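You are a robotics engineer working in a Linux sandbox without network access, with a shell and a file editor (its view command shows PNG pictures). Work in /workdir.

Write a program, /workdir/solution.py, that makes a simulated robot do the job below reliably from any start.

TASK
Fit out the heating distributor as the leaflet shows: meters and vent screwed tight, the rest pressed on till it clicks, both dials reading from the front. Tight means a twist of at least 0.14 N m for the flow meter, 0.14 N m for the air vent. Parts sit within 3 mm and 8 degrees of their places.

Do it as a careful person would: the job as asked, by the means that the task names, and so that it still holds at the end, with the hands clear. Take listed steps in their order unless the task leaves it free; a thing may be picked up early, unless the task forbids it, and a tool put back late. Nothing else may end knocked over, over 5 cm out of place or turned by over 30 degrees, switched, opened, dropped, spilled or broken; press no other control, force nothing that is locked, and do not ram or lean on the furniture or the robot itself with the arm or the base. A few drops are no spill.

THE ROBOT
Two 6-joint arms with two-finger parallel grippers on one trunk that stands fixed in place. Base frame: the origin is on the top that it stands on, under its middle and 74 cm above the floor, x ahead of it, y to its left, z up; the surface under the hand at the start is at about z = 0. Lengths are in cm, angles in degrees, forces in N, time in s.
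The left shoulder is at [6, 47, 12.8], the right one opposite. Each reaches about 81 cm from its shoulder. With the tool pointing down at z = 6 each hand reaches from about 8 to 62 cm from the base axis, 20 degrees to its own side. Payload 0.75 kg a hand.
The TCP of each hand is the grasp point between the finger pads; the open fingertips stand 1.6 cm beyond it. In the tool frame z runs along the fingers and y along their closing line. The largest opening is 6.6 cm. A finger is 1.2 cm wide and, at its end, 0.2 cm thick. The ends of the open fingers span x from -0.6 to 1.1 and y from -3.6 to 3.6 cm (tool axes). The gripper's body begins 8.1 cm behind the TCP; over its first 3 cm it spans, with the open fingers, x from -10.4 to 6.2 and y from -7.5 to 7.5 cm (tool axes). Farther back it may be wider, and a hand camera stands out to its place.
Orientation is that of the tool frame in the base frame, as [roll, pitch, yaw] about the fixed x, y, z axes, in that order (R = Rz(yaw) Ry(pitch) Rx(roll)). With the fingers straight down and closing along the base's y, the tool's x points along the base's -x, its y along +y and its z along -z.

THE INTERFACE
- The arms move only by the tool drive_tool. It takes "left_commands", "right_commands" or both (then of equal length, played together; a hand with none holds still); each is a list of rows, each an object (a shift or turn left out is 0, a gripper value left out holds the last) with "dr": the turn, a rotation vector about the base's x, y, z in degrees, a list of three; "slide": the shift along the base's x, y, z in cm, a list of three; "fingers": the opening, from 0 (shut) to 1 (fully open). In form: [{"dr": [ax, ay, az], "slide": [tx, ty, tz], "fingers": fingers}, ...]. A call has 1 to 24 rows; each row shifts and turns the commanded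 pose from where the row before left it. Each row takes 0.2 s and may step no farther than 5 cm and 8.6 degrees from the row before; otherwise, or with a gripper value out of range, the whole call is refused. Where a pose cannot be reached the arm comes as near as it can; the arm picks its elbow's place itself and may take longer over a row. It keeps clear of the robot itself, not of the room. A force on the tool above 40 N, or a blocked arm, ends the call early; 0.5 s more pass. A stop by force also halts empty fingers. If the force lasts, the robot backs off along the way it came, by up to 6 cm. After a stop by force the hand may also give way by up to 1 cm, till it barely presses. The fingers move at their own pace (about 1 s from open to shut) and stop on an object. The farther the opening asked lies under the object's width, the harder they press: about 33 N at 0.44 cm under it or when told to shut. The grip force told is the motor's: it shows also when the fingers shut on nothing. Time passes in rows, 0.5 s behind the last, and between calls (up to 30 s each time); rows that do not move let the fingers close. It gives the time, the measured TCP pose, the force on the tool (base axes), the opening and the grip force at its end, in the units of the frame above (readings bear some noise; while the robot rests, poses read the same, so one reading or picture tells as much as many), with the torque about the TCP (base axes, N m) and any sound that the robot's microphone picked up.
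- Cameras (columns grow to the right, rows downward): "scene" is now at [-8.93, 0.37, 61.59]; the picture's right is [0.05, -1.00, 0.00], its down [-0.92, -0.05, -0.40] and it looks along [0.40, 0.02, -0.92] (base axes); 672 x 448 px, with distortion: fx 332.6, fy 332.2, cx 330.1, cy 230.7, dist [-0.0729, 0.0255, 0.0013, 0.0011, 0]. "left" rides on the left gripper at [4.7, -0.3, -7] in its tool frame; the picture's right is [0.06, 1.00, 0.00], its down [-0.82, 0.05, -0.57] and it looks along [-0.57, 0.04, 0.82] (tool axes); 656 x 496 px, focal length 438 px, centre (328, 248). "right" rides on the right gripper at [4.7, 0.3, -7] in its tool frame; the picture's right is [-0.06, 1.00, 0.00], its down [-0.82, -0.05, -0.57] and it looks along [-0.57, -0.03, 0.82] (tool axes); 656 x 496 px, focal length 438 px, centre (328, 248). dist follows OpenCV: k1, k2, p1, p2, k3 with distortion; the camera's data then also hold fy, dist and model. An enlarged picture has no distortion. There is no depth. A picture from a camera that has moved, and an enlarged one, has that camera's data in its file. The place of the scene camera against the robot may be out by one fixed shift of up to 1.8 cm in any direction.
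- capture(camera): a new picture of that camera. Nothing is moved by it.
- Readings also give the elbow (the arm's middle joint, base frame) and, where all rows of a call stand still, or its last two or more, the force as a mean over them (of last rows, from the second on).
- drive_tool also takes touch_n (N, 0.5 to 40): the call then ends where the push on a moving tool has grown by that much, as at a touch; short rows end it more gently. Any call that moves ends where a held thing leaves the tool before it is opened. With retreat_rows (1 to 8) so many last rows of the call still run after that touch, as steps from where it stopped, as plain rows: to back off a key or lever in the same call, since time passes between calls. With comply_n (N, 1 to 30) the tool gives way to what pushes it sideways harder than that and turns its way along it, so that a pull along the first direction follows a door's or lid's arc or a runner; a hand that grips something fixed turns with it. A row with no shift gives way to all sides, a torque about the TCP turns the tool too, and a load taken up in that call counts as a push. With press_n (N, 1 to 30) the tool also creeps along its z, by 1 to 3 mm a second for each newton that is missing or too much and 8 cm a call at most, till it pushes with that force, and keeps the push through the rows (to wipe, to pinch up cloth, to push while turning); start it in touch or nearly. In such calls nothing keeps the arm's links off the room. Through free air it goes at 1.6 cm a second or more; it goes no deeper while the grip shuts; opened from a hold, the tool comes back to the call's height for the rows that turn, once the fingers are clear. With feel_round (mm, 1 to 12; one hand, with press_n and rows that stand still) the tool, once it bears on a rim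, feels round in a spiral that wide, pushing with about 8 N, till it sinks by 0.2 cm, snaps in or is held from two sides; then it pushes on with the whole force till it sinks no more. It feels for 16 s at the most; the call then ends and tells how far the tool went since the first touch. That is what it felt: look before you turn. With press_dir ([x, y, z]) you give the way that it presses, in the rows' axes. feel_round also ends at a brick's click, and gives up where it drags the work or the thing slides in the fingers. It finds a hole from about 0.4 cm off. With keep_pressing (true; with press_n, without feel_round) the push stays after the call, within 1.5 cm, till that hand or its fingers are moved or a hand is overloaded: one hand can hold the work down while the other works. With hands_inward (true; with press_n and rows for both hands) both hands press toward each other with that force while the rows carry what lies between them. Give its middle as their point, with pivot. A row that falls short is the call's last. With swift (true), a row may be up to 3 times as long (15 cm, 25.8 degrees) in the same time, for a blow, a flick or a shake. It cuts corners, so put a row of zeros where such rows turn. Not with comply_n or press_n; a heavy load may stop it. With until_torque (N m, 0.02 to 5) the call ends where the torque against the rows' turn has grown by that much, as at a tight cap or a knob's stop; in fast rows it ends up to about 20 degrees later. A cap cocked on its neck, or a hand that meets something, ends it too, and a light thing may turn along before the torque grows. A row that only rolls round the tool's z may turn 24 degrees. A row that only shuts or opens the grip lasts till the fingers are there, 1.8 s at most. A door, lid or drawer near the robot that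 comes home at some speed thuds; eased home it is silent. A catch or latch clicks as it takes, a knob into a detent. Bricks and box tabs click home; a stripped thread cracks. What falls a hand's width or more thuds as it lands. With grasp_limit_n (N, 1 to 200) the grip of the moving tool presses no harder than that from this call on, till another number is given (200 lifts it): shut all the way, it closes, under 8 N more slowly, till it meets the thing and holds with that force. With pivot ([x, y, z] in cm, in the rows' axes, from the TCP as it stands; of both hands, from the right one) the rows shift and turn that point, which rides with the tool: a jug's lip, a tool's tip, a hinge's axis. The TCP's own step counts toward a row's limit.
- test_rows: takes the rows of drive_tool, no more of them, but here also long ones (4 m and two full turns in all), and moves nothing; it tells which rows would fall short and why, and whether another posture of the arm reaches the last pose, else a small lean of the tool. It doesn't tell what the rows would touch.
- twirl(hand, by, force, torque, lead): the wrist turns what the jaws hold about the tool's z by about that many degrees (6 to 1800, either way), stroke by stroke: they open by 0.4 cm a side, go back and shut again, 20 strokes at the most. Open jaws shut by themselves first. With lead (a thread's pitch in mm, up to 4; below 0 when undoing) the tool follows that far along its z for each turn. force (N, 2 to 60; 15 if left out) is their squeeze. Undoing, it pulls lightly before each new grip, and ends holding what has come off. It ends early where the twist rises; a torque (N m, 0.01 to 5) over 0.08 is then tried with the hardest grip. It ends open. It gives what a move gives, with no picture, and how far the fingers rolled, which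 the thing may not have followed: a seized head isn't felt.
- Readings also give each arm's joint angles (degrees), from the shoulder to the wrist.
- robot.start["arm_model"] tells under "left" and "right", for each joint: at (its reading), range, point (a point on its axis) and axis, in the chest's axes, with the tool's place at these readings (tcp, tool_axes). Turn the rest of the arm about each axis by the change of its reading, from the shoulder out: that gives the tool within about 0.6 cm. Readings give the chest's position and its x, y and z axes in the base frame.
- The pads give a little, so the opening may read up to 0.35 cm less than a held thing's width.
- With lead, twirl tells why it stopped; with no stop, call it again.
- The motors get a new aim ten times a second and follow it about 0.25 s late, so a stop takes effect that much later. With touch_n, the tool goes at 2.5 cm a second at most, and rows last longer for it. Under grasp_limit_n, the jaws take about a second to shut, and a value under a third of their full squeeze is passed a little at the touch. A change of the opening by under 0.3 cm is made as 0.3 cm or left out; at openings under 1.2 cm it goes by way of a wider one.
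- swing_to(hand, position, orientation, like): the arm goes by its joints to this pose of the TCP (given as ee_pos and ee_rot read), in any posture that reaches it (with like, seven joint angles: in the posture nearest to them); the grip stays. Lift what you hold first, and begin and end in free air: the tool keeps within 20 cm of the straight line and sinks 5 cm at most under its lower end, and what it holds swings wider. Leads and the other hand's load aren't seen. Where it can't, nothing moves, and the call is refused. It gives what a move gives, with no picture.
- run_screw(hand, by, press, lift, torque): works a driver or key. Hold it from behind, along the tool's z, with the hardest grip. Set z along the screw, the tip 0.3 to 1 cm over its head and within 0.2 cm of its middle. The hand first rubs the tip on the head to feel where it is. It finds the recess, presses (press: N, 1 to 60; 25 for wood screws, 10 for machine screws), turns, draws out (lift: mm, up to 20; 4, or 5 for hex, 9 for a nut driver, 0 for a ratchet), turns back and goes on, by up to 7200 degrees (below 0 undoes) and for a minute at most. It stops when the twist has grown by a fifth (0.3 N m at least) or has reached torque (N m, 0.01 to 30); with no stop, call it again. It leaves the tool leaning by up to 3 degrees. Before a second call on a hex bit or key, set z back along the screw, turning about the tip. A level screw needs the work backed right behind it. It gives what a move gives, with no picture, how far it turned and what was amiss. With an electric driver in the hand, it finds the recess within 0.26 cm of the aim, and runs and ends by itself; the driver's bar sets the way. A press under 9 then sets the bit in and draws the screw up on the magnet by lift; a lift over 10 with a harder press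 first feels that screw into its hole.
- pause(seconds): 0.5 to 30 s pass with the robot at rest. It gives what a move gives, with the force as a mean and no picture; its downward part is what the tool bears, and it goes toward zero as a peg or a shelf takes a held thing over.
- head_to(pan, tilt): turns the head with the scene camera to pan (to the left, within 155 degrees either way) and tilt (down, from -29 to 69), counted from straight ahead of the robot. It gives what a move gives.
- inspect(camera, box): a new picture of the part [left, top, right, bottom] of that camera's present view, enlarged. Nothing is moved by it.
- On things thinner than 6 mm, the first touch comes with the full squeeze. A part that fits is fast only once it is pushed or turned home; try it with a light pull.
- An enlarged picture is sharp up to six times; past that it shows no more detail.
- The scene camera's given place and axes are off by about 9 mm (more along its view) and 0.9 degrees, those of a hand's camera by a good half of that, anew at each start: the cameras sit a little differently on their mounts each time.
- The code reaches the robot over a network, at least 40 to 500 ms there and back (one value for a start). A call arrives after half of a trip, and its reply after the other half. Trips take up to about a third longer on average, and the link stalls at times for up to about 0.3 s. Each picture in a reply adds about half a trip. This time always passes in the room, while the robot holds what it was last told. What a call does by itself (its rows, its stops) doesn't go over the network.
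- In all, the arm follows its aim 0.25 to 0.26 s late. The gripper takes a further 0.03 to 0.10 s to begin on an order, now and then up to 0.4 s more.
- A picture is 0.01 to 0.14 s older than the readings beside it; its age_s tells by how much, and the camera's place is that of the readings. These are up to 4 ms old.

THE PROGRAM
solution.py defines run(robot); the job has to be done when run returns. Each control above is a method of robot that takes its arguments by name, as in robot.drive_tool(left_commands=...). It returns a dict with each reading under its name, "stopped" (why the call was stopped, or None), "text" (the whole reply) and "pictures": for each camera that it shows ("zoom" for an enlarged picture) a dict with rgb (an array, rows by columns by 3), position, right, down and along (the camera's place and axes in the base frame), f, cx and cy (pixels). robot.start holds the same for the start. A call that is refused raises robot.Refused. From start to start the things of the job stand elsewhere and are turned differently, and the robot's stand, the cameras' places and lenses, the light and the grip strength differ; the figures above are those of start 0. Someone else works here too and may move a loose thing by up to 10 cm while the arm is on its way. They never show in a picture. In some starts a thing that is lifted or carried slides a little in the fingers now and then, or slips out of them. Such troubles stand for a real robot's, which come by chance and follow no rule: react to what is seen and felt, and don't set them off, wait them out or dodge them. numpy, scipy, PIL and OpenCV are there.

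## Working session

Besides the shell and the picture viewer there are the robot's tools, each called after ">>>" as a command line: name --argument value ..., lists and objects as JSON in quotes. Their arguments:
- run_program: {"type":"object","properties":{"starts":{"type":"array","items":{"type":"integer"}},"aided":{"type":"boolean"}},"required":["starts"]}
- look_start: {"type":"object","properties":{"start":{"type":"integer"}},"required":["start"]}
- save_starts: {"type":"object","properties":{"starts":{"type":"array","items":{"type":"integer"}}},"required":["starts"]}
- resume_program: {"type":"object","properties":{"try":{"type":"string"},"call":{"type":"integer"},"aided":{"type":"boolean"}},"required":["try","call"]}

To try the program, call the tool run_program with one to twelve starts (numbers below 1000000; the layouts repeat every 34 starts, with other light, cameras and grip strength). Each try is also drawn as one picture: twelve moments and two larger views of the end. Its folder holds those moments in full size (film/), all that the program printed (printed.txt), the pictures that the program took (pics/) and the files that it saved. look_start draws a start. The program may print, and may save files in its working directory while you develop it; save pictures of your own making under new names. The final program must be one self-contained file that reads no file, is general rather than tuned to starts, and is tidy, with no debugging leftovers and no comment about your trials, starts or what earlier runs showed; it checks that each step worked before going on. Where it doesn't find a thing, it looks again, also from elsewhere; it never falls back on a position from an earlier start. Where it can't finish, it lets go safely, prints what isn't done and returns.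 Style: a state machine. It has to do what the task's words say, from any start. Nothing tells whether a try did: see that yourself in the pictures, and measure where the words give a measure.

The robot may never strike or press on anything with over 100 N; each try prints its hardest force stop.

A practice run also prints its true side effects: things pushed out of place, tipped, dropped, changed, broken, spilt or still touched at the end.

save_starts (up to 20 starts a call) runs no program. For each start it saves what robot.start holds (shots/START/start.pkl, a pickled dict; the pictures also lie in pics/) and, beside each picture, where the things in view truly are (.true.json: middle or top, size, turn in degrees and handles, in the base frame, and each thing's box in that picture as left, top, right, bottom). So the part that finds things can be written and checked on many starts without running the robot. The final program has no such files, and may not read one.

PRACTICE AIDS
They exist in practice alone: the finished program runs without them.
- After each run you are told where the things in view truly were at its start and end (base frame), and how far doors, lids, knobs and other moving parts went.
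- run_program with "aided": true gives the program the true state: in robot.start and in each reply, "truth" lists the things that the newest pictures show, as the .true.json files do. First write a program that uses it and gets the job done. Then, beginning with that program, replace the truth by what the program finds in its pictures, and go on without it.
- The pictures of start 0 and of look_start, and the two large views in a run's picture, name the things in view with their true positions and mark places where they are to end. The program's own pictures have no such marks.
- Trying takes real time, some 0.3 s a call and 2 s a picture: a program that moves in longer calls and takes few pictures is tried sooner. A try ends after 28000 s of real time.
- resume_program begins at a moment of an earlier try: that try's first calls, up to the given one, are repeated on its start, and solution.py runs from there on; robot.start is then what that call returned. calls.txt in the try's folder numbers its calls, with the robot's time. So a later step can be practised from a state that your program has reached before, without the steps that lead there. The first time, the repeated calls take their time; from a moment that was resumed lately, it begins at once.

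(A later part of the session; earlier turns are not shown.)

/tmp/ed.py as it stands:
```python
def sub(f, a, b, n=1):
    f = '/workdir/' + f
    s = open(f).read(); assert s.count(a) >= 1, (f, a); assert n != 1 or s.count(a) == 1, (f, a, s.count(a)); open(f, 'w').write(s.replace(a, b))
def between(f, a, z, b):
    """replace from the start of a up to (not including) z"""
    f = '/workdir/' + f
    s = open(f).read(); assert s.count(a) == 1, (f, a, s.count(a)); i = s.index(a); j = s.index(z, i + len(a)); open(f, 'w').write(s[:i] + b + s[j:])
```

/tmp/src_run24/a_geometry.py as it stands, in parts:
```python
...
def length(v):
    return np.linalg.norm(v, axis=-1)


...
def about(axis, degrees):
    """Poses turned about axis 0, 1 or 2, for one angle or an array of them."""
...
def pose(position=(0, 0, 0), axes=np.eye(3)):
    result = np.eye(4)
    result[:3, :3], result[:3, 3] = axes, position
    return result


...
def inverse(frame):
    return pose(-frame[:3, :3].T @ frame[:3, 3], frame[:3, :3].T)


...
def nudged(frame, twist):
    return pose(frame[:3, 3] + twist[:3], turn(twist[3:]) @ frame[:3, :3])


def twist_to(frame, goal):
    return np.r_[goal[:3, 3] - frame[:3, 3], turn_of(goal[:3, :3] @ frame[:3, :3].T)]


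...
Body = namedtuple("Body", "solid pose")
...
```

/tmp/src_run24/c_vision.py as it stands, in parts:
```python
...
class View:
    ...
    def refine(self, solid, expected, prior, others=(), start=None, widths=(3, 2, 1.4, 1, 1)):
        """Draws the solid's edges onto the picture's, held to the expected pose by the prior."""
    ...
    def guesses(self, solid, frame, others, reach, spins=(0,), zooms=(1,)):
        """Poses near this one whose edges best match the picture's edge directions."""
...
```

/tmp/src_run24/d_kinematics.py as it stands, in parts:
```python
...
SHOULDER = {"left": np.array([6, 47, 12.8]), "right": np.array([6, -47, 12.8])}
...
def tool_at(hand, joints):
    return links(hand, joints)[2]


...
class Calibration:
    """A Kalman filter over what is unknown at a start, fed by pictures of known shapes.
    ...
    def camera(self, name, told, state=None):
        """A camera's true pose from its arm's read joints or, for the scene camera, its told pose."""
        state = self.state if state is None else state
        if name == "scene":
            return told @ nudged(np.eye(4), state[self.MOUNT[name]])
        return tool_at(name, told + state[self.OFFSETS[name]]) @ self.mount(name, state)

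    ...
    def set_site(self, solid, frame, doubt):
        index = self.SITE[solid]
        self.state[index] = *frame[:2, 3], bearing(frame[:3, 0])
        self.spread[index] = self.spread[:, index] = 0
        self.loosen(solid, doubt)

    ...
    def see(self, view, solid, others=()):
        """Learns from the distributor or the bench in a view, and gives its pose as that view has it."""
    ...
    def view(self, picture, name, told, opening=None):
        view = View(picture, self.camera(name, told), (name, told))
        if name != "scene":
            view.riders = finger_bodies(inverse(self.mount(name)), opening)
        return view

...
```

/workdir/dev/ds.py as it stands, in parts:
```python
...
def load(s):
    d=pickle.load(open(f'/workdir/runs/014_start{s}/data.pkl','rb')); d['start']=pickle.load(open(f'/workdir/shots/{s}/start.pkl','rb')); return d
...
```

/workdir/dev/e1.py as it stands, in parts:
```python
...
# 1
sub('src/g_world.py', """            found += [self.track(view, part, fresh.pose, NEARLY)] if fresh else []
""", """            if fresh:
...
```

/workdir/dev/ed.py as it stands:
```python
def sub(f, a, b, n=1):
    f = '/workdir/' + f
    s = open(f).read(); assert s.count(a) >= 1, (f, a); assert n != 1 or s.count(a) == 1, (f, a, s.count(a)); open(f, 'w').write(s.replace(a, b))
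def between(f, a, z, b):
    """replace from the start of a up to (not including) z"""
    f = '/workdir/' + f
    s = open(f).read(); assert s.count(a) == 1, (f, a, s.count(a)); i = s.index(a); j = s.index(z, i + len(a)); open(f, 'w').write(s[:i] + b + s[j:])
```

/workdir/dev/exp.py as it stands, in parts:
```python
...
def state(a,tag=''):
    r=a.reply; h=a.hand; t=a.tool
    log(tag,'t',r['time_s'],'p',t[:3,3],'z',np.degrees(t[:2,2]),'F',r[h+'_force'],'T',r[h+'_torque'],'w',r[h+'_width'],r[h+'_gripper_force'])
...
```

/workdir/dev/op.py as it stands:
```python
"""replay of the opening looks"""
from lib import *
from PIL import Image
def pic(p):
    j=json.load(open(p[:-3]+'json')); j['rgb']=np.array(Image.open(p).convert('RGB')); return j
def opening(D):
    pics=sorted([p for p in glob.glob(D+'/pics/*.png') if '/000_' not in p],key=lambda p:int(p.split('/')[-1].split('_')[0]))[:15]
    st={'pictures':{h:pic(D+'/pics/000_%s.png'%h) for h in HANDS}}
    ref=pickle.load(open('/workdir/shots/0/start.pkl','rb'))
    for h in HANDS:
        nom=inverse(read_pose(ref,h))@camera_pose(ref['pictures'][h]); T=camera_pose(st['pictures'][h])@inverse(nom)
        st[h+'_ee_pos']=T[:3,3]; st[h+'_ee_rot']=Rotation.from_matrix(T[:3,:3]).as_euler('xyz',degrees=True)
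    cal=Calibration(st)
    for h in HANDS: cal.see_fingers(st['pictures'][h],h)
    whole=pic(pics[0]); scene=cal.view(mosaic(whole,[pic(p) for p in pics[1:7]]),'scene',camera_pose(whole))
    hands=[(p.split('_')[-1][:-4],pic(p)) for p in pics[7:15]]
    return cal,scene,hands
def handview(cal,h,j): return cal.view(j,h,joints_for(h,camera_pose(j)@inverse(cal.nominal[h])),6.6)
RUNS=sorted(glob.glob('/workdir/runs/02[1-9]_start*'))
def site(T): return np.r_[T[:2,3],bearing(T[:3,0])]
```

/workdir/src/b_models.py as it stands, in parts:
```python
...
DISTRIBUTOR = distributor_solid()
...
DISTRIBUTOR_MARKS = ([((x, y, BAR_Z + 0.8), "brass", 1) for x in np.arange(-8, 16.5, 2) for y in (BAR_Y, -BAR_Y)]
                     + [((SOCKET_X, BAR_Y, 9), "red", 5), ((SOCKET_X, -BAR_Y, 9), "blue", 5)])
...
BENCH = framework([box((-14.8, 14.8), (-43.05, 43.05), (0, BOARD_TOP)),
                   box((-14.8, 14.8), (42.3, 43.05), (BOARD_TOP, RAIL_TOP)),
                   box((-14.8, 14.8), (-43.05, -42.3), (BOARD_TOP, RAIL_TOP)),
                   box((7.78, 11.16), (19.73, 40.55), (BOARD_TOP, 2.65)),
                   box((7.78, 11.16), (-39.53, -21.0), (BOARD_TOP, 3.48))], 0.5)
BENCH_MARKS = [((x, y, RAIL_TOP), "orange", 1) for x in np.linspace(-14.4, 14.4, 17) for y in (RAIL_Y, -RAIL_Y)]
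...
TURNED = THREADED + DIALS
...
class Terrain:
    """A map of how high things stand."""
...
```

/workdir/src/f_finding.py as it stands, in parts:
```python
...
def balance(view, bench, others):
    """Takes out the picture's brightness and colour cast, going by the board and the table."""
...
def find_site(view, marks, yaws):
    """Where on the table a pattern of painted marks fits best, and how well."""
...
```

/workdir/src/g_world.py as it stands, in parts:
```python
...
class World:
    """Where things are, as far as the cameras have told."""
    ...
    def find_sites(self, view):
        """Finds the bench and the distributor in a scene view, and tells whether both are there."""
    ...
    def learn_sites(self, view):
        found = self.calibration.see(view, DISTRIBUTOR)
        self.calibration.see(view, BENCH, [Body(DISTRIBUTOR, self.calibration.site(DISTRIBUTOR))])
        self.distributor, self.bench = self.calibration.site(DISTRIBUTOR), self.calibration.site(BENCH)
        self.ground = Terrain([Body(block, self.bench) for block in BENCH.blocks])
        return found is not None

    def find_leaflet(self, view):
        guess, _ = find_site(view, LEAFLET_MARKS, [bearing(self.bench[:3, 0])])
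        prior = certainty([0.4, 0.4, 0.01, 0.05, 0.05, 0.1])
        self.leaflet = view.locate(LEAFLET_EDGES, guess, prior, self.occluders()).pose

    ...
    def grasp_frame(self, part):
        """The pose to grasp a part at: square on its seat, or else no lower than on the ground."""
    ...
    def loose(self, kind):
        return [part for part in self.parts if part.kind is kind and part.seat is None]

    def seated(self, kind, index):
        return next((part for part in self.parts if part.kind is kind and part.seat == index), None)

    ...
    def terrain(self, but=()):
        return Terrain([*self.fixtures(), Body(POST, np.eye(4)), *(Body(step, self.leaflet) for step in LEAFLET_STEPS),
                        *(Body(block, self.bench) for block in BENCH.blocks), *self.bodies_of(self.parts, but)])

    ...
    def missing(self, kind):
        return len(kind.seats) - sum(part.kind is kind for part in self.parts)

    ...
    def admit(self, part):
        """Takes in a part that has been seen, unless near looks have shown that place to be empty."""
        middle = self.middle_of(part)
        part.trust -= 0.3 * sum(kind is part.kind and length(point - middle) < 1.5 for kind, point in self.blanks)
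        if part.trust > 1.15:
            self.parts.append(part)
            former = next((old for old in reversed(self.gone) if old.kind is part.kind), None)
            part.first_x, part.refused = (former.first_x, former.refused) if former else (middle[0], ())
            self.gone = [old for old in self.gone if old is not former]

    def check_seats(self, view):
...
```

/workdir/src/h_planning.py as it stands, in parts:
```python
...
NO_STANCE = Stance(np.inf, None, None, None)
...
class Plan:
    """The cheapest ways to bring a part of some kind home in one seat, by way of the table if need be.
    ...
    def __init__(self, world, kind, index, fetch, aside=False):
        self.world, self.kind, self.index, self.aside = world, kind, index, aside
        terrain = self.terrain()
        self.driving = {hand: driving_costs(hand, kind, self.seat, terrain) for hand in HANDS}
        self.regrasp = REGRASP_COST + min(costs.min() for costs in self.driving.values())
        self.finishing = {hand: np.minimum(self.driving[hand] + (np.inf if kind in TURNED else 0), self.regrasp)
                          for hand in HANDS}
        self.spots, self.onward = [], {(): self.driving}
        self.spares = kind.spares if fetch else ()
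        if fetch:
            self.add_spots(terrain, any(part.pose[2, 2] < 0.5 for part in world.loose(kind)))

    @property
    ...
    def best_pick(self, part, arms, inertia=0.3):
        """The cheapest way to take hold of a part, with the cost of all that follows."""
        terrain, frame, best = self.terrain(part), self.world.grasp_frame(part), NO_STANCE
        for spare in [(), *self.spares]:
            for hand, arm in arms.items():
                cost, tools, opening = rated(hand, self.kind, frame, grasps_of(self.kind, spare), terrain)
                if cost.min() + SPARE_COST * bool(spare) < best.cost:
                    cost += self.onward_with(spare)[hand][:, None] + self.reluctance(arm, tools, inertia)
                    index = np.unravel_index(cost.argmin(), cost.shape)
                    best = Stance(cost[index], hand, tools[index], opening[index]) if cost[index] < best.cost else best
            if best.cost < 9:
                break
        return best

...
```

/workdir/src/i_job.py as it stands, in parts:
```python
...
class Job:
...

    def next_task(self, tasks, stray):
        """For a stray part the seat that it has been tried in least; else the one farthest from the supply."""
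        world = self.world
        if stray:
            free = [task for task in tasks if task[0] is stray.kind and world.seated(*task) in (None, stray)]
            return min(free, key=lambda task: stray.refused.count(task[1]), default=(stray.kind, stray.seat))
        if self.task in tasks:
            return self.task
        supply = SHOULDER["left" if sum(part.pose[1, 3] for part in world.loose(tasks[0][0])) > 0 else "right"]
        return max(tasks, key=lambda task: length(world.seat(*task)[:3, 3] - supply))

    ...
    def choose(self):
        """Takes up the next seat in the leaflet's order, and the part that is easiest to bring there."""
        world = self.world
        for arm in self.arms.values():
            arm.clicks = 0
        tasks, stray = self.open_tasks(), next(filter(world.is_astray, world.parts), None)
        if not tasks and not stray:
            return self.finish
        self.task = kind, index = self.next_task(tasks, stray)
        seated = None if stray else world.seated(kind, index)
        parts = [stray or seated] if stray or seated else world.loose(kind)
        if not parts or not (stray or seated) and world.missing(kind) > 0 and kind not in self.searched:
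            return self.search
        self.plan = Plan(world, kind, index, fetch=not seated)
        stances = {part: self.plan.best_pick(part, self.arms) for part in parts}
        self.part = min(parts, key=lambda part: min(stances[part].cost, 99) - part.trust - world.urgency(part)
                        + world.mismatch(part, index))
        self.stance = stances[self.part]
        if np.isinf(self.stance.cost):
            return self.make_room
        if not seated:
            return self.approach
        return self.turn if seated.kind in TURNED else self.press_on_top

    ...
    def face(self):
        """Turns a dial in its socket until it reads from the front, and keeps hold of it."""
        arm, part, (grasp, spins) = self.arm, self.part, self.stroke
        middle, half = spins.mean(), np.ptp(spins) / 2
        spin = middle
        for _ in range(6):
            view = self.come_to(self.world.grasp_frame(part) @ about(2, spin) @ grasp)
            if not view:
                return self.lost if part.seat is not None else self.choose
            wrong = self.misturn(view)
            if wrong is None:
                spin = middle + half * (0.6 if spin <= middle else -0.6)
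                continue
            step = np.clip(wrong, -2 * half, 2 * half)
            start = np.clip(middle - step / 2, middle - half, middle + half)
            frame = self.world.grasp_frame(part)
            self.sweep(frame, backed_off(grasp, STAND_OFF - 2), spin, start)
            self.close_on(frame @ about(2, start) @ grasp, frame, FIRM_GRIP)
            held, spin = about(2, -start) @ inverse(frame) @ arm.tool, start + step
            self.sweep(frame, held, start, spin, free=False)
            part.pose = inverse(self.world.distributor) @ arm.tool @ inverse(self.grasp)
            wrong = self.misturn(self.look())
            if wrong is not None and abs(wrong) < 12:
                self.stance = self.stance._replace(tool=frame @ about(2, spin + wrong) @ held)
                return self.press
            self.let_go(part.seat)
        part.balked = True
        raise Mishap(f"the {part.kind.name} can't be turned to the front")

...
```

```bash
cd /workdir/dev && python3 - <<'E'
from ed import *
between('src/c_vision.py', "        starts = [expected if start is None else start]\n", "        return max(fits", '''        starts, wide = [expected if start is None else start], reach > 40 and start is None
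        if reach > 6 and start is None:
            starts += self.guesses(solid, expected, others, min(reach, 120),
                                   (-6, -4, -2, 0, 2, 4, 6) if wide else (0,), (0.96, 1, 1.04) if wide else (1,))
        if wide and WIDE:
            starts += [self.refine(solid, expected, prior, others, start, WIDE).pose for start in starts]
        fits = [self.refine(solid, expected, prior, others, start) for start in starts]
''')
E
cat > q.py <<'E'
from op import *
import copy
rng=np.random.default_rng(0)
res={}
for D in RUNS:
    if not D.split('/')[-1][:3] in('024','025'): continue
    WIDE=()
    cal,scene,hands=opening(D); W=World(cal)
    balance(scene,pose((32,0,0)),[]); bench,_=find_site(scene,BENCH_MARKS,np.arange(-30,31,1.5)); balance(scene,bench,[]); dist,_=find_site(scene,DISTRIBUTOR_MARKS,np.arange(0,360,3))
    cal.set_site(DISTRIBUTOR,dist,2); cal.see(scene,DISTRIBUTOR); cam=scene.camera; o=[]
    tries=[np.zeros(6)]+[np.r_[rng.normal(0,1.2,2),0,0,0,rng.normal(0,1.5)] for _ in range(3)]
    for WIDE in ((),(9,6,4),(16,11,7,4.5)):
        r=[]; t=time.time()
        for tw in tries:
            c=copy.copy(cal); c.state=cal.state.copy(); c.spread=cal.spread.copy(); scene.camera=cam
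            c.set_site(BENCH,nudged(bench,tw),2); f=c.see(scene,BENCH,[Body(DISTRIBUTOR,c.site(DISTRIBUTOR))]); r.append(f.support if f else 0)
        o.append(np.array(r))
    print(D.split('/')[-1],*o,'%.1fs'%(time.time()-t))
E
python3 q.py
```

```text
Traceback (most recent call last):
  File "/workdir/dev/q.py", line 10, in <module>
    cal.set_site(DISTRIBUTOR,dist,2); cal.see(scene,DISTRIBUTOR); cam=scene.camera; o=[]
                                      ~~~~~~~^^^^^^^^^^^^^^^^^^^
  File "/workdir/src/d_kinematics.py", line 163, in see
    fit = self.observe(view, solid,
  File "/workdir/src/d_kinematics.py", line 140, in observe
    fit = view.locate(solid, expected, prior, others, start)
  File "/workdir/src/c_vision.py", line 195, in locate
    if wide and WIDE:
                ^^^^
NameError: name 'WIDE' is not defined
```

```bash
cd /workdir/dev && sed -i 's/^    WIDE=()$/    lib.WIDE=()/; s/^import copy/import copy,lib/; s/        r=\[\]; t=time.time()/        r=[]; t=time.time(); lib.WIDE=WIDE/' q.py && python3 q.py
```

```text
024_start0 [0.65 0.64 0.63 0.57] [0.76 0.76 0.76 0.76] [0.76 0.76 0.76 0.76] 2.4s
024_start1 [0.67 0.6  0.6  0.67] [0.67 0.67 0.67 0.67] [0.67 0.67 0.67 0.67] 2.5s
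024_start10 [0.64 0.66 0.   0.68] [0.68 0.68 0.68 0.68] [0.68 0.68 0.68 0.68] 2.4s
024_start11 [0.71 0.6  0.64 0.72] [0.72 0.72 0.72 0.72] [0.72 0.72 0.72 0.72] 2.3s
024_start12 [0.61 0.   0.   0.  ] [0.7 0.7 0.7 0.7] [0.7 0.7 0.7 0.7] 2.4s
024_start13 [0.62 0.58 0.73 0.64] [0.73 0.73 0.73 0.73] [0.73 0.73 0.73 0.73] 2.5s
024_start14 [0.66 0.66 0.79 0.64] [0.79 0.79 0.79 0.79] [0.79 0.79 0.79 0.79] 2.6s
024_start15 [0.72 0.72 0.62 0.62] [0.72 0.72 0.72 0.72] [0.72 0.72 0.72 0.72] 2.2s
024_start16 [0.78 0.78 0.66 0.59] [0.78 0.78 0.78 0.78] [0.78 0.78 0.78 0.78] 2.4s
024_start4 [0.59 0.59 0.59 0.73] [0.73 0.73 0.73 0.73] [0.73 0.73 0.73 0.73] 2.2s
024_start8 [0.68 0.63 0.79 0.79] [0.79 0.79 0.79 0.79] [0.79 0.79 0.79 0.79] 2.0s
024_start9 [0.69 0.69 0.69 0.69] [0.69 0.69 0.69 0.69] [0.69 0.69 0.69 0.69] 1.9s
025_start1 [0.68 0.6  0.68 0.6 ] [0.68 0.68 0.68 0.68] [0.68 0.68 0.68 0.68] 2.0s
025_start2 [0.73 0.62 0.63 0.61] [0.73 0.73 0.73 0.73] [0.73 0.73 0.73 0.73] 2.3s
025_start3 [0.74 0.64 0.63 0.74] [0.74 0.74 0.74 0.74] [0.74 0.74 0.74 0.74] 2.1s
025_start34 [0.6  0.57 0.69 0.58] [0.69 0.7  0.69 0.69] [0.69 0.69 0.7  0.7 ] 2.5s
025_start36 [0.68 0.58 0.58 0.67] [0.68 0.68 0.68 0.68] [0.68 0.68 0.68 0.68] 2.3s
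025_start37 [0.7  0.56 0.7  0.62] [0.7 0.7 0.7 0.7] [0.7 0.7 0.7 0.7] 2.1s
025_start39 [0.72 0.6  0.72 0.61] [0.72 0.72 0.72 0.72] [0.72 0.72 0.72 0.72] 2.2s
025_start40 [0.73 0.73 0.63 0.  ] [0.73 0.73 0.73 0.73] [0.73 0.73 0.73 0.73] 2.2s
025_start49 [0.   0.63 0.   0.  ] [0.74 0.74 0.74 0.74] [0.74 0.74 0.74 0.74] 2.5s
025_start5 [0.67 0.8  0.   0.6 ] [0.8 0.8 0.8 0.8] [0.8 0.8 0.8 0.8] 2.3s
025_start6 [0.79 0.79 0.67 0.67] [0.79 0.79 0.79 0.79] [0.79 0.79 0.79 0.79] 2.1s
025_start7 [0.81 0.81 0.56 0.81] [0.81 0.81 0.81 0.81] [0.81 0.81 0.81 0.81] 2.1s
```

```bash
cd /workdir/dev && python3 - <<'E'
from ed import *
sub('src/c_vision.py', "        if wide and WIDE:\n", "        if wide:\n")
sub('src/c_vision.py', "others, start, WIDE).pose", "others, start, (12, 8, 5)).pose")
between('src/g_world.py', "        found = self.calibration.see(view, DISTRIBUTOR)\n", "    def find_leaflet", '''        """Fits the distributor and the bench in a view, and tells whether both were recognised."""
        fits = [self.calibration.see(view, DISTRIBUTOR),
                self.calibration.see(view, BENCH, [Body(DISTRIBUTOR, self.calibration.site(DISTRIBUTOR))])]
        self.distributor, self.bench = self.calibration.site(DISTRIBUTOR), self.calibration.site(BENCH)
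        self.ground = Terrain([Body(block, self.bench) for block in BENCH.blocks])
        return all(fits)

''')
E
cat > q.py <<'E'
from op import *
obs=Calibration.observe
def o2(s,view,solid,*a,**k):
    L=[]; loc=view.locate
    view.locate=lambda *a,**k:(L.append(loc(*a,**k)),L[-1])[1]
    r=obs(s,view,solid,*a,**k); del view.locate
    if solid is BENCH: print('%s%.0f'%('+' if r else '-',100*L[0].support),end=' ')
    if solid is DISTRIBUTOR: print('%s%.0f'%('D' if r else '!',100*L[0].support),end='')
    return r
Calibration.observe=o2
for D in RUNS:
    cal,scene,hands=opening(D); W=World(cal); print(D.split('/')[-1].replace('start',''),end=' ')
    ok=W.find_sites(scene); b0=site(W.bench)
    for h,j in hands: W.learn_sites(handview(cal,h,j))
    scene.camera=cal.camera(*scene.source); W.learn_sites(scene); W.find_leaflet(scene)
    print(ok,site(W.bench),site(inverse(W.bench)@W.leaflet)[:2])
E
python3 q.py 2>&1 | tail -40
```

```text
022_1 D79+68 D71+61 D75+71 D71-52 D71+68 D73+59 D71+69 D74+71 !56+67 D79+68 True [33.04  4.57 -1.37] [19.63 -0.06]
022_10 D79+67 D73+59 D77+68 D72-50 !0+76 D76+63 D70+63 D73+68 D69+69 D79+67 True [32.85 -5.01  0.27] [19.71  0.01]
022_12 D80+71 D70+56 D76+60 D71-51 D69+66 D79+68 D78+72 D78-75 D79+72 D80+71 True [32.41 -5.2  -0.21] [19.69 -0.78]
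022_4 D83+73 D81+71 D79+73 D80+62 D71+70 D76-54 D71-50 D72-61 D80+64 D83+73 True [32.55  4.92  0.14] [19.65  0.62]
022_5 D87+80 D79+67 D83+81 D82+61 D77+78 D79+75 D80+68 D80+72 !0+74 D87+80 True [31.35  4.89 -1.51] [20.21 -3.21]
022_8 D83+78 D79+65 D78+78 D80-49 !0+75 D76+66 D76-54 D78+70 D73+73 D83+78 True [31.73 -5.18 -0.21] [19.67  0.  ]
023_35 D84+78 D72+66 D76+69 D70-55 D72+67 D77+62 D75+66 D78+73 !0+74 D84+78 True [33.07  4.57 -1.4 ] [19.67 -0.06]
023_38 D79+68 D75+59 D73-63 D75-48 D72+66 D77+57 D73-54 D74-63 !40+64 D79+68 True [32.35  4.94  0.13] [19.55  0.6 ]
023_41 D79+79 D78+65 D75+67 D80+62 D71+75 D84+67 D84+61 D82+65 D82+77 D79+79 True [33.14 -4.9  -0.04] [19.62  0.03]
023_42 D83+71 D74+61 D77+67 D72+57 !0+72 D74+63 D69+58 D74+67 D68+68 D83+71 True [31.96 -5.16 -0.3 ] [19.13  0.02]
023_44 D84+78 D82+71 D83+78 D84+62 !0+81 D83+73 D79+67 D83+69 D82+78 D84+78 True [32.86 -4.94  0.44] [19.4   0.01]
023_45 D83+70 D71-54 D74+69 D70-52 !0+73 D78+68 D74+65 D76+72 D73+70 D83+69 True [32.02 -4.92  0.46] [19.61  0.  ]
023_46 D80+72 D78+61 D81+68 D79+56 D77+65 D73+61 D70+65 D74-62 D73+67 D80+72 True [32.45 -5.21 -0.14] [19.68 -0.77]
023_47 D82+76 D67-55 D68-62 D64-50 !78+61 D80+67 D79+63 D83+75 D80+78 D82+77 True [32.95 -5.01  0.2 ] [19.66 -0.01]
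023_48 D80+70 D76+55 D77+63 D75-44 !0+78 D78+68 D73+58 D74+68 D74+65 D80+70 True [32.59 -4.87  0.67] [19.67  0.01]
023_50 D84+78 D72+61 D74+68 D74-50 !0+66 D74+62 D73+55 D75-63 D73+72 D84+78 True [32.6  -5.22 -0.81] [19.76  0.01]
024_0 D83+76 D81+67 D83+75 D83+63 D72+77 D70+56 D69-54 D70-49 !0+64 D83+76 True [30.71  4.86 -1.36] [20.94 -0.06]
024_1 D80+67 D71+61 D76+72 D70-53 D71+68 D73+61 D72+69 D75+71 !32+68 D80+67 True [33.04  4.56 -1.39] [19.63 -0.06]
024_10 D78+68 D73+60 D77+66 D72-51 !0+76 D76+64 D71+63 D73+70 D69+69 D78+68 True [32.93 -4.96  0.27] [19.71  0.01]
024_11 D81+72 D78+62 D81+72 D77+61 !0+78 D72+63 D67+64 D70-65 D66+67 D81+72 True [31.93 -4.94  0.49] [18.9   0.06]
024_12 D80+70 D70+57 D76+60 D69-52 D71+66 D78+66 D77+69 D78-77 D81+73 D80+70 True [32.42 -5.16 -0.19] [19.71 -0.77]
024_13 D82+73 D69+56 D74+69 D66-45 !0+70 D79+68 D75+68 D80+75 D78+71 D82+73 True [33.03 -4.93  0.1 ] [19.61 -0.01]
024_14 D84+79 D80+60 D82+74 D84-53 !0+83 D74+66 D68-52 D70-56 D69+68 D84+79 True [32.76 -5.    0.74] [19.37  0.01]
024_15 D81+72 D78+62 D78+67 D77-48 D73+76 D78+72 D74+63 D76-63 D74+68 D81+72 True [31.79 -5.39 -1.05] [19.89 -1.08]
024_16 D86+78 D73+60 D76+70 D72-51 D66+64 D77+65 D76+62 D79+74 D75+74 D86+78 True [32.24 -5.24 -0.68] [19.72  0.  ]
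024_4 D83+73 D82+70 D79+72 D79+61 D70+70 D76-54 D71-54 D72-64 D79+62 D83+73 True [32.55  4.9   0.1 ] [19.65  0.62]
024_8 D83+79 D78+64 D79+78 D80-50 !0+75 D76+66 D76-55 D78+71 D72+74 D83+79 True [31.83 -5.2  -0.27] [19.69  0.01]
024_9 D81+69 D77+63 D78+65 D78+55 !0+72 D74+62 D71+63 D75-56 D74+66 D81+69 True [32.47 -5.03 -0.04] [19.66  0.01]
025_1 D79+68 D71+60 D76+71 D70-52 D69+68 D73+60 D71+68 D74+71 !18+67 D79+68 True [33.04  4.57 -1.36] [19.63 -0.05]
025_2 D84+73 D78+62 D78+72 D76-51 !0+77 D82+73 D76+66 D80-61 D75+73 D84+73 True [32.02 -5.02  0.08] [19.18  0.03]
025_3 D84+74 D77+57 D79+66 D78-54 !0+66 D80+68 D76+62 D80+72 D77+73 D84+74 True [32.24 -6.16 -0.13] [19.74  0.95]
025_34 D84+69 D81+64 D81+68 D79+58 D79+73 D80+65 D75+64 D79+59 !0+64 D84+69 True [30.68  4.81 -1.36] [20.94 -0.02]
025_36 D80+68 D76+56 D77+73 D74-54 !0+74 D80+73 D76+65 D79-60 D76+73 D80+68 True [32.18 -4.82  0.22] [19.6 -0. ]
025_37 D78+70 D74+57 D76+74 D72-53 !0+76 D83+74 D77+71 D81+75 D79+72 D78+70 True [32.37 -6.23 -0.08] [19.71  0.95]
025_39 D81+72 D65+59 D74+64 D66-49 D61+62 D81+72 D79+68 D81+74 !0+74 D81+72 True [31.41  4.74 -1.61] [20.04 -3.18]
025_40 D80+73 D76+70 D76+70 D79+65 D74+73 D82-62 D77+77 D82-76 D78+69 D80+73 True [32.34 -5.01 -0.25] [20.1   0.06]
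025_49 D84+74 D79+64 D81+67 D81-53 !0+74 D78+69 D78+58 D80+71 D75+72 D84+74 True [31.81 -5.42 -1.11] [19.98 -1.12]
025_5 D87+80 D79+66 D83+79 D82+60 D78+77 D79+75 D80+68 D81+72 !0+75 D87+80 True [31.31  4.86 -1.56] [20.21 -3.21]
025_6 D83+79 D75+74 D77+68 D78+61 D79+71 D79+57 D72+66 D80-65 D77+74 D83+79 True [32.35 -5.16 -0.3 ] [20.12  0.07]
025_7 D79+81 D79+66 D78+76 D81+60 D73+76 D83+69 D83+65 D80+66 D79+76 D79+81 True [33.09 -5.   -0.13] [19.61  0.01]
```

```bash
cd /workdir/dev && cat > e1.py <<'E'
from ed import *
between('src/i_job.py', "    def next_task(self, tasks, stray):", "        supply = SHOULDER", '''    def next_task(self, tasks, stray):
        """For a stray part the seat that it has been tried in least; else one begun, or the farthest from the supply."""
        world = self.world
        if stray:
            return min((task for task in tasks if task[0] is stray.kind), default=(stray.kind, stray.seat),
                       key=lambda task: (stray.refused.count(task[1]), world.seated(*task) not in (None, stray)))
        begun = [task for task in tasks if world.seated(*task)] or [task for task in tasks if task == self.task]
        if begun:
            return begun[0]
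''')
between('src/i_job.py', "        seated = None if stray else world.seated(kind, index)\n", "        stances = {", '''        seated = world.seated(kind, index)
        parts = [stray or seated] if stray or seated else world.loose(kind)
        if not parts or not (stray or seated) and world.missing(kind) > 0 and kind not in self.searched:
            return self.search
        fetch = bool(stray or not seated)
        self.plan = Plan(world, kind, index, fetch, aside=fetch and seated not in (None, stray))
''')
sub('src/i_job.py', """        if not seated:
            return self.approach
        return self.turn if seated.kind in TURNED""", """        if fetch:
            return self.approach
        return self.turn if kind in TURNED""")
sub('src/h_planning.py', "terrain, frame, best = self.terrain(part), self.world.grasp_frame(part), NO_STANCE", "terrain, frame, best = self.world.terrain([part]), self.world.grasp_frame(part), NO_STANCE")
sub('src/g_world.py', """            self.gone = [old for old in self.gone if old is not former]
""", """            part.balked = part.seat in part.refused
            self.gone = [old for old in self.gone if old is not former]
""")
sub('src/i_job.py', "self.stance._replace(tool=frame @ about(2, spin + wrong) @ held)", "self.stance._replace(tool=about(2, wrong) @ arm.tool)")
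E
python3 e1.py; cd ..; for s in 2 6 36 49; do echo == $s; W=170 ./L 25 $s | grep -B9 -A3 "^MISHAP.*fingers' way" | cut -c1-170; done
```

```text
== 2
 sweep 250>220 turned 1020 off [-0.03 -0.04 0.07] F [-10.1, -14.9, 0.6] T [-0.07, 0.19, 0.05] w 2.29/15
 sweep 220>190 turned 1050 off [-0.06 -0.01 0.06] F [-14.5, -21.7, 0.2] T [0.14, -0.17, 0.3] w 2.29/15
 sweep 190>178 turned 1080 off [-0.06 -0.02 0.08] F [-12.1, -17.9, -0.1] T [0.07, -0.17, 0.23] w 2.29/15
 spot #284 True sup 0.72 agr 0.68 shr 1.00 n1 moved [-0.01 -0.05 0.01] 0 tilt 0 seat [0.03 -0.01 0.23] TRUE [0.03 0.15 -0.3] tilt 0 yaw 21.0 z [7.8, 14.6]
CHOOSE #284 t515 cpu37 ('flow meter', 1) right sb0.6
APPROACH #284 t515 cpu37 ('flow meter', 0) right sb0.0 at [41.75 40.3 1.17] tilt 90 cost 8.3 left slant 30 open 3.0 elbow 132
 spot #287 True sup 0.74 agr 0.89 shr 1.00 n2 moved [-0.03 -0.04 0.17] 1 tilt 89 TRUE [-0.12 0.07 -0.14] tilt 90 yaw 115.0 z [-0.2, 2.6]
PICK #287 t525 cpu37 ('flow meter', 0) left sb0.0 at [41.72 40.26 1.34] tilt 89 cost 7.8 left slant 31 open 3.2 elbow 137
 spot #289 True sup 0.72 agr 0.92 shr 1.00 n1 moved [-0.01 -0.02 -0.] 0 tilt 89 TRUE [-0.11 0.09 -0.14] tilt 90 yaw 115.0 z [-0.2, 2.6]
MISHAP #292 pick something is in the fingers' way
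RECOVER #292 t529 cpu37 ('flow meter', 0) left sb1.0
CHOOSE #294 t531 cpu37 ('flow meter', 0) left sb1.0
APPROACH #294 t531 cpu38 ('flow meter', 0) left sb1.0 at [41.71 40.25 1.34] tilt 89 cost 8.9 left slant 31 open 3.2 elbow 137
--
 down #314 [0.02 -0.03 -0.06] rel [0.02 0. 0.51] [0.26 0.22] F [4.9, -2.5, 5.2] T [0.12, 0.15, -0.35] w 2.26/33
 down #315 [-0.01 -0.01 0.24] rel [0.03 -0.04 0.45] [-0.48 0.65] F [13.9, -4.8, 7.0] T [0.28, 0.24, -0.44] w 2.26/33
 hold #316 True sup 0.76 agr 0.92 shr 0.94 n1 moved [-0.02 0. 0.02] turn 0.4 grip [-0.11 0.01 1.07] w 2.26 TRUE [-0.03 0.16 -0.16] tilt 0 yaw 119.0 z [8.3, 15.1]
 spot #319 True sup 0.76 agr 0.90 shr 0.94 n1 moved [0.02 0.08 -0.] 1 tilt 2 seat [0.05 -0.06 0.47] TRUE [-0.06 0.09 -0.23] tilt 0 yaw 119.0 z [8.3, 15.1]
CHOOSE #319 t554 cpu40 ('flow meter', 0) left sb1.0
TURN #319 t554 cpu40 ('flow meter', 0) left sb1.0
SCREW #319 t554 cpu40 ('flow meter', 0) left sb1.0
 D 0.78 459 [0.05 0. -0.16 -0.04 -0.07 0.35]
 spot #322 True sup 0.74 agr 0.73 shr 1.00 n1 moved [-0.01 -0.09 0.15] 2 tilt 0 seat [0.03 -0.01 0.61] TRUE [0.01 0.15 -0.21] tilt 0 yaw 119.0 z [8.3, 15.1]
MISHAP #325 screw something is in the fingers' way
RECOVER #325 t566 cpu40 ('flow meter', 0) left sb2.0
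CHOOSE #327 t568 cpu40 ('flow meter', 0) left sb2.0
TURN #327 t568 cpu40 ('flow meter', 0) left sb2.0
== 6
 down #295 [0.04 -0.03 0.06] rel [-0.04 -0.04 0.63] [-0.09 0.05] F [0.4, -5.7, 3.6] T [0.21, -0.19, 0.27] w 2.26/30
 down #296 [0.01 0.05 0.1] rel [0.05 -0.01 0.3] [-0.14 -0.16] F [-1.7, 7.1, 3.8] T [-0.05, 0.15, -0.19] w 2.26/30
 D 0.65 369 [-0.07 0.03 -0.21 0.12 0.05 -0.28]
 hold #297 True sup 0.70 agr 0.94 shr 0.94 n1 moved [-0.02 -0.01 0.02] turn 1.4 grip [0.12 0.01 0.98] w 2.26 TRUE [0.1 -0.14 -0.09] tilt 0 yaw -114.0 z [8.3, 15.1]
 spot #300 True sup 0.73 agr 0.87 shr 0.94 n1 moved [-0.03 0. 0.] 1 tilt 2 seat [0.03 -0.12 0.5] TRUE [0.11 -0.08 -0.1] tilt 0 yaw -114.0 z [8.3, 15.1]
CHOOSE #300 t588 cpu37 ('flow meter', 3) left sb0.0
TURN #300 t588 cpu37 ('flow meter', 3) left sb0.0
SCREW #300 t588 cpu37 ('flow meter', 3) left sb0.0
 spot #302 True sup 0.72 agr 0.72 shr 1.00 n1 moved [-0.03 -0.1 0.19] 1 tilt 1 seat [-0.05 0.01 0.69] TRUE [0.15 -0.03 -0.29] tilt 0 yaw -114.0 z [8.3, 15.1]
MISHAP #305 screw something is in the fingers' way
RECOVER #305 t598 cpu37 ('flow meter', 3) left sb1.0
CHOOSE #307 t601 cpu37 ('flow meter', 3) left sb1.0
TURN #307 t601 cpu37 ('flow meter', 3) left sb1.0
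== 36
 down #288 [0.02 -0.09 0.36] rel [0.11 0.03 0.93] [-0.44 -0.35] F [3.2, 1.4, 8.9] T [0.18, 0.18, -0.38] w 2.26/33
 down #289 [0.01 -0.08 0.71] rel [0.11 0.01 0.92] [-0.65 -0.13] F [3.8, 1.1, 10.3] T [0.15, 0.3, -0.4] w 2.26/33
 push -2.0 rel [0.02 -0.03 0.45] [0.17 -0.18] F [-2.7, 0.7, 9.6] T [-0.08, 0.47, -0.29] w 2.26/33
 hold #291 True sup 0.75 agr 0.90 shr 0.94 n1 moved [-0.03 0.02 0.02] turn 1.5 grip [0.04 0.01 1.05] w 2.26 TRUE [-0.04 0.18 -0.14] tilt 0 yaw 118.0 z [8.3, 15.1]
 spot #294 True sup 0.73 agr 0.81 shr 0.95 n1 moved [0.05 0.05 -0.] 1 tilt 2 seat [0.11 -0.04 0.47] TRUE [-0.09 0.12 -0.19] tilt 0 yaw 118.0 z [8.3, 15.1]
CHOOSE #294 t533 cpu40 ('flow meter', 0) left sb0.0
TURN #294 t533 cpu40 ('flow meter', 0) left sb0.0
SCREW #294 t533 cpu40 ('flow meter', 0) left sb0.0
 spot #297 True sup 0.69 agr 0.72 shr 1.00 n1 moved [-0.04 -0.07 0.16] 3 tilt 0 seat [0.03 -0. 0.63] TRUE [0.02 0.16 -0.25] tilt 0 yaw 118.0 z [8.3, 15.1]
MISHAP #300 screw something is in the fingers' way
RECOVER #300 t546 cpu40 ('flow meter', 0) left sb1.0
CHOOSE #302 t548 cpu40 ('flow meter', 0) left sb1.0
TURN #302 t548 cpu40 ('flow meter', 0) left sb1.0
== 49
 down #300 [0.01 -0.02 0.36] rel [0.04 0.02 0.94] [-0.21 -0.1] F [2.3, 0.6, 7.5] T [0.25, 0.19, -0.28] w 2.25/33
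 down #301 [0.04 -0.01 0.71] rel [0.04 0.03 0.92] [-0.57 0.26] F [4.8, 2.1, 11.2] T [0.26, 0.29, -0.34] w 2.25/33
 push -2.0 rel [-0.07 0.06 0.47] [-0.02 -0.21] F [-1.4, 2.3, 7.7] T [-0.37, 0.38, -0.21] w 2.25/32
 hold #303 True sup 0.70 agr 0.95 shr 0.96 n1 moved [-0.04 -0. 0.03] turn 1.2 grip [0.21 0.02 0.95] w 2.25 TRUE [0.02 0.1 -0.03] tilt 0 yaw 126.0 z [8.3, 15.1]
 spot #306 True sup 0.75 agr 0.87 shr 0.96 n1 moved [0.05 0.07 0.03] 0 tilt 2 seat [0.01 -0. 0.5] TRUE [-0.02 0.02 -0.06] tilt 0 yaw 126.0 z [8.3, 15.1]
CHOOSE #306 t540 cpu50 ('flow meter', 0) left sb0.6
TURN #306 t540 cpu50 ('flow meter', 0) left sb0.6
SCREW #306 t540 cpu50 ('flow meter', 0) left sb0.6
 spot #309 True sup 0.74 agr 0.78 shr 1.00 n1 moved [-0.03 -0.13 0.1] 2 tilt 0 seat [0.02 0. 0.6] TRUE [-0. 0.16 -0.21] tilt 0 yaw 126.0 z [8.3, 15.1]
MISHAP #312 screw something is in the fingers' way
RECOVER #312 t552 cpu50 ('flow meter', 0) left sb1.6
CHOOSE #314 t554 cpu50 ('flow meter', 0) left sb1.6
TURN #314 t554 cpu51 ('flow meter', 0) left sb1.6
```

```bash
cd /workdir/dev && python3 - <<'E'
from ed import *
sub('src/i_job.py', "tool=about(2, wrong) @ arm.tool)", "tool=frame @ about(2, wrong) @ inverse(frame) @ arm.tool)")
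E
cat > q.py <<'E'
from lib import *
for s in (2,6,36,49):
    L=pickle.load(open('/workdir/runs/025_start%d/lags.pkl'%s,'rb'))
    for i,(h,goal,got,before) in enumerate(L):
        tw=twist_to(tool_at(h,goal),tool_at(h,got))
        if length(tw[:3])>0.9 and np.abs(goal-before).max()<15: print(s,i,h,'goal',tool_at(h,goal)[:3,3],'err',tw,'q',goal.round(0))
E
python3 q.py; cd ../runs; python3 ../mont.py 2 0.8 025_start2/v0322.jpg 025_start6/v0302.jpg 025_start2/v0289.jpg 025_start49/v0309.jpg
```

```text
2 108 left goal [41.97 40.51  2.07] err [ 0.76  0.35  0.38  1.19 -2.4   0.12] q [-17.   4. 137.  49.  17.  90.]
2 109 left goal [41.97 40.51  2.07] err [ 0.7   0.41  0.47  0.99 -2.37  0.31] q [-17.   4. 137.  49.  17.  90.]
2 126 left goal [34.7   3.12 12.81] err [ 0.07  0.41 -1.17 -0.38  0.16 -0.88] q [ -57.   36.   56.    0.   88. -157.]
2 128 left goal [34.7   3.12 11.91] err [-0.07  0.28 -0.97  0.24  0.11  0.12] q [ -57.   36.   57.    0.   87. -157.]
2 129 left goal [34.61  3.38 15.78] err [-0.15  0.23 -1.05  0.55  0.38 -0.05] q [ -57.   35.   51.    0.   93. -157.]
2 229 left goal [34.74  2.78 17.16] err [ 0.12 -0.32 -0.98  0.77  0.22  0.04] q [-57.  33.  53.   1.  90.   2.]
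6 122 left goal [33.81  3.09 11.99] err [-0.1  -0.01 -1.15 -0.17  0.71  0.16] q [ -58.   35.   59.    0.   86. -156.]
6 123 left goal [33.81  3.09 11.99] err [-0.06  0.21 -0.88  0.27  0.48  0.14] q [ -58.   35.   59.    0.   86. -156.]
6 124 left goal [33.83  3.41 15.86] err [-0.24  0.24 -0.98  0.42  0.57 -0.13] q [ -57.   35.   52.   -0.   94. -156.]
6 344 left goal [39.6   5.49 18.57] err [ 0.21 -0.21  1.09 -1.06 -0.91  0.05] q [-51.  24.  66.   1.  74.   1.]
36 116 left goal [34.76  3.11 12.85] err [ 0.14  0.31 -1.24 -0.63 -0.09 -0.55] q [ -57.   36.   55.    0.   89. -157.]
36 119 left goal [34.76  3.31 15.73] err [-0.16  0.17 -1.    0.44  0.46 -0.16] q [ -57.   35.   52.   -0.   93. -157.]
36 196 right goal [35.01 -7.73 13.66] err [ 0.04  0.11 -1.15 -0.89  0.52  0.03] q [53. 27. 69.  0. 83.  3.]
36 228 left goal [34.76  2.88 17.24] err [ 0.15 -0.22 -0.87  0.69  0.67 -0.15] q [-57.  32.  53.   0.  90.   3.]
49 128 left goal [34.75  2.53 12.81] err [ 0.16  0.36 -1.3  -0.44  0.37 -0.49] q [ -57.   37.   53.    0.   90. -156.]
49 129 left goal [34.75  2.53 11.91] err [ 0.13  0.36 -0.92  0.15  0.48  0.01] q [ -57.   37.   55.    0.   88. -156.]
```

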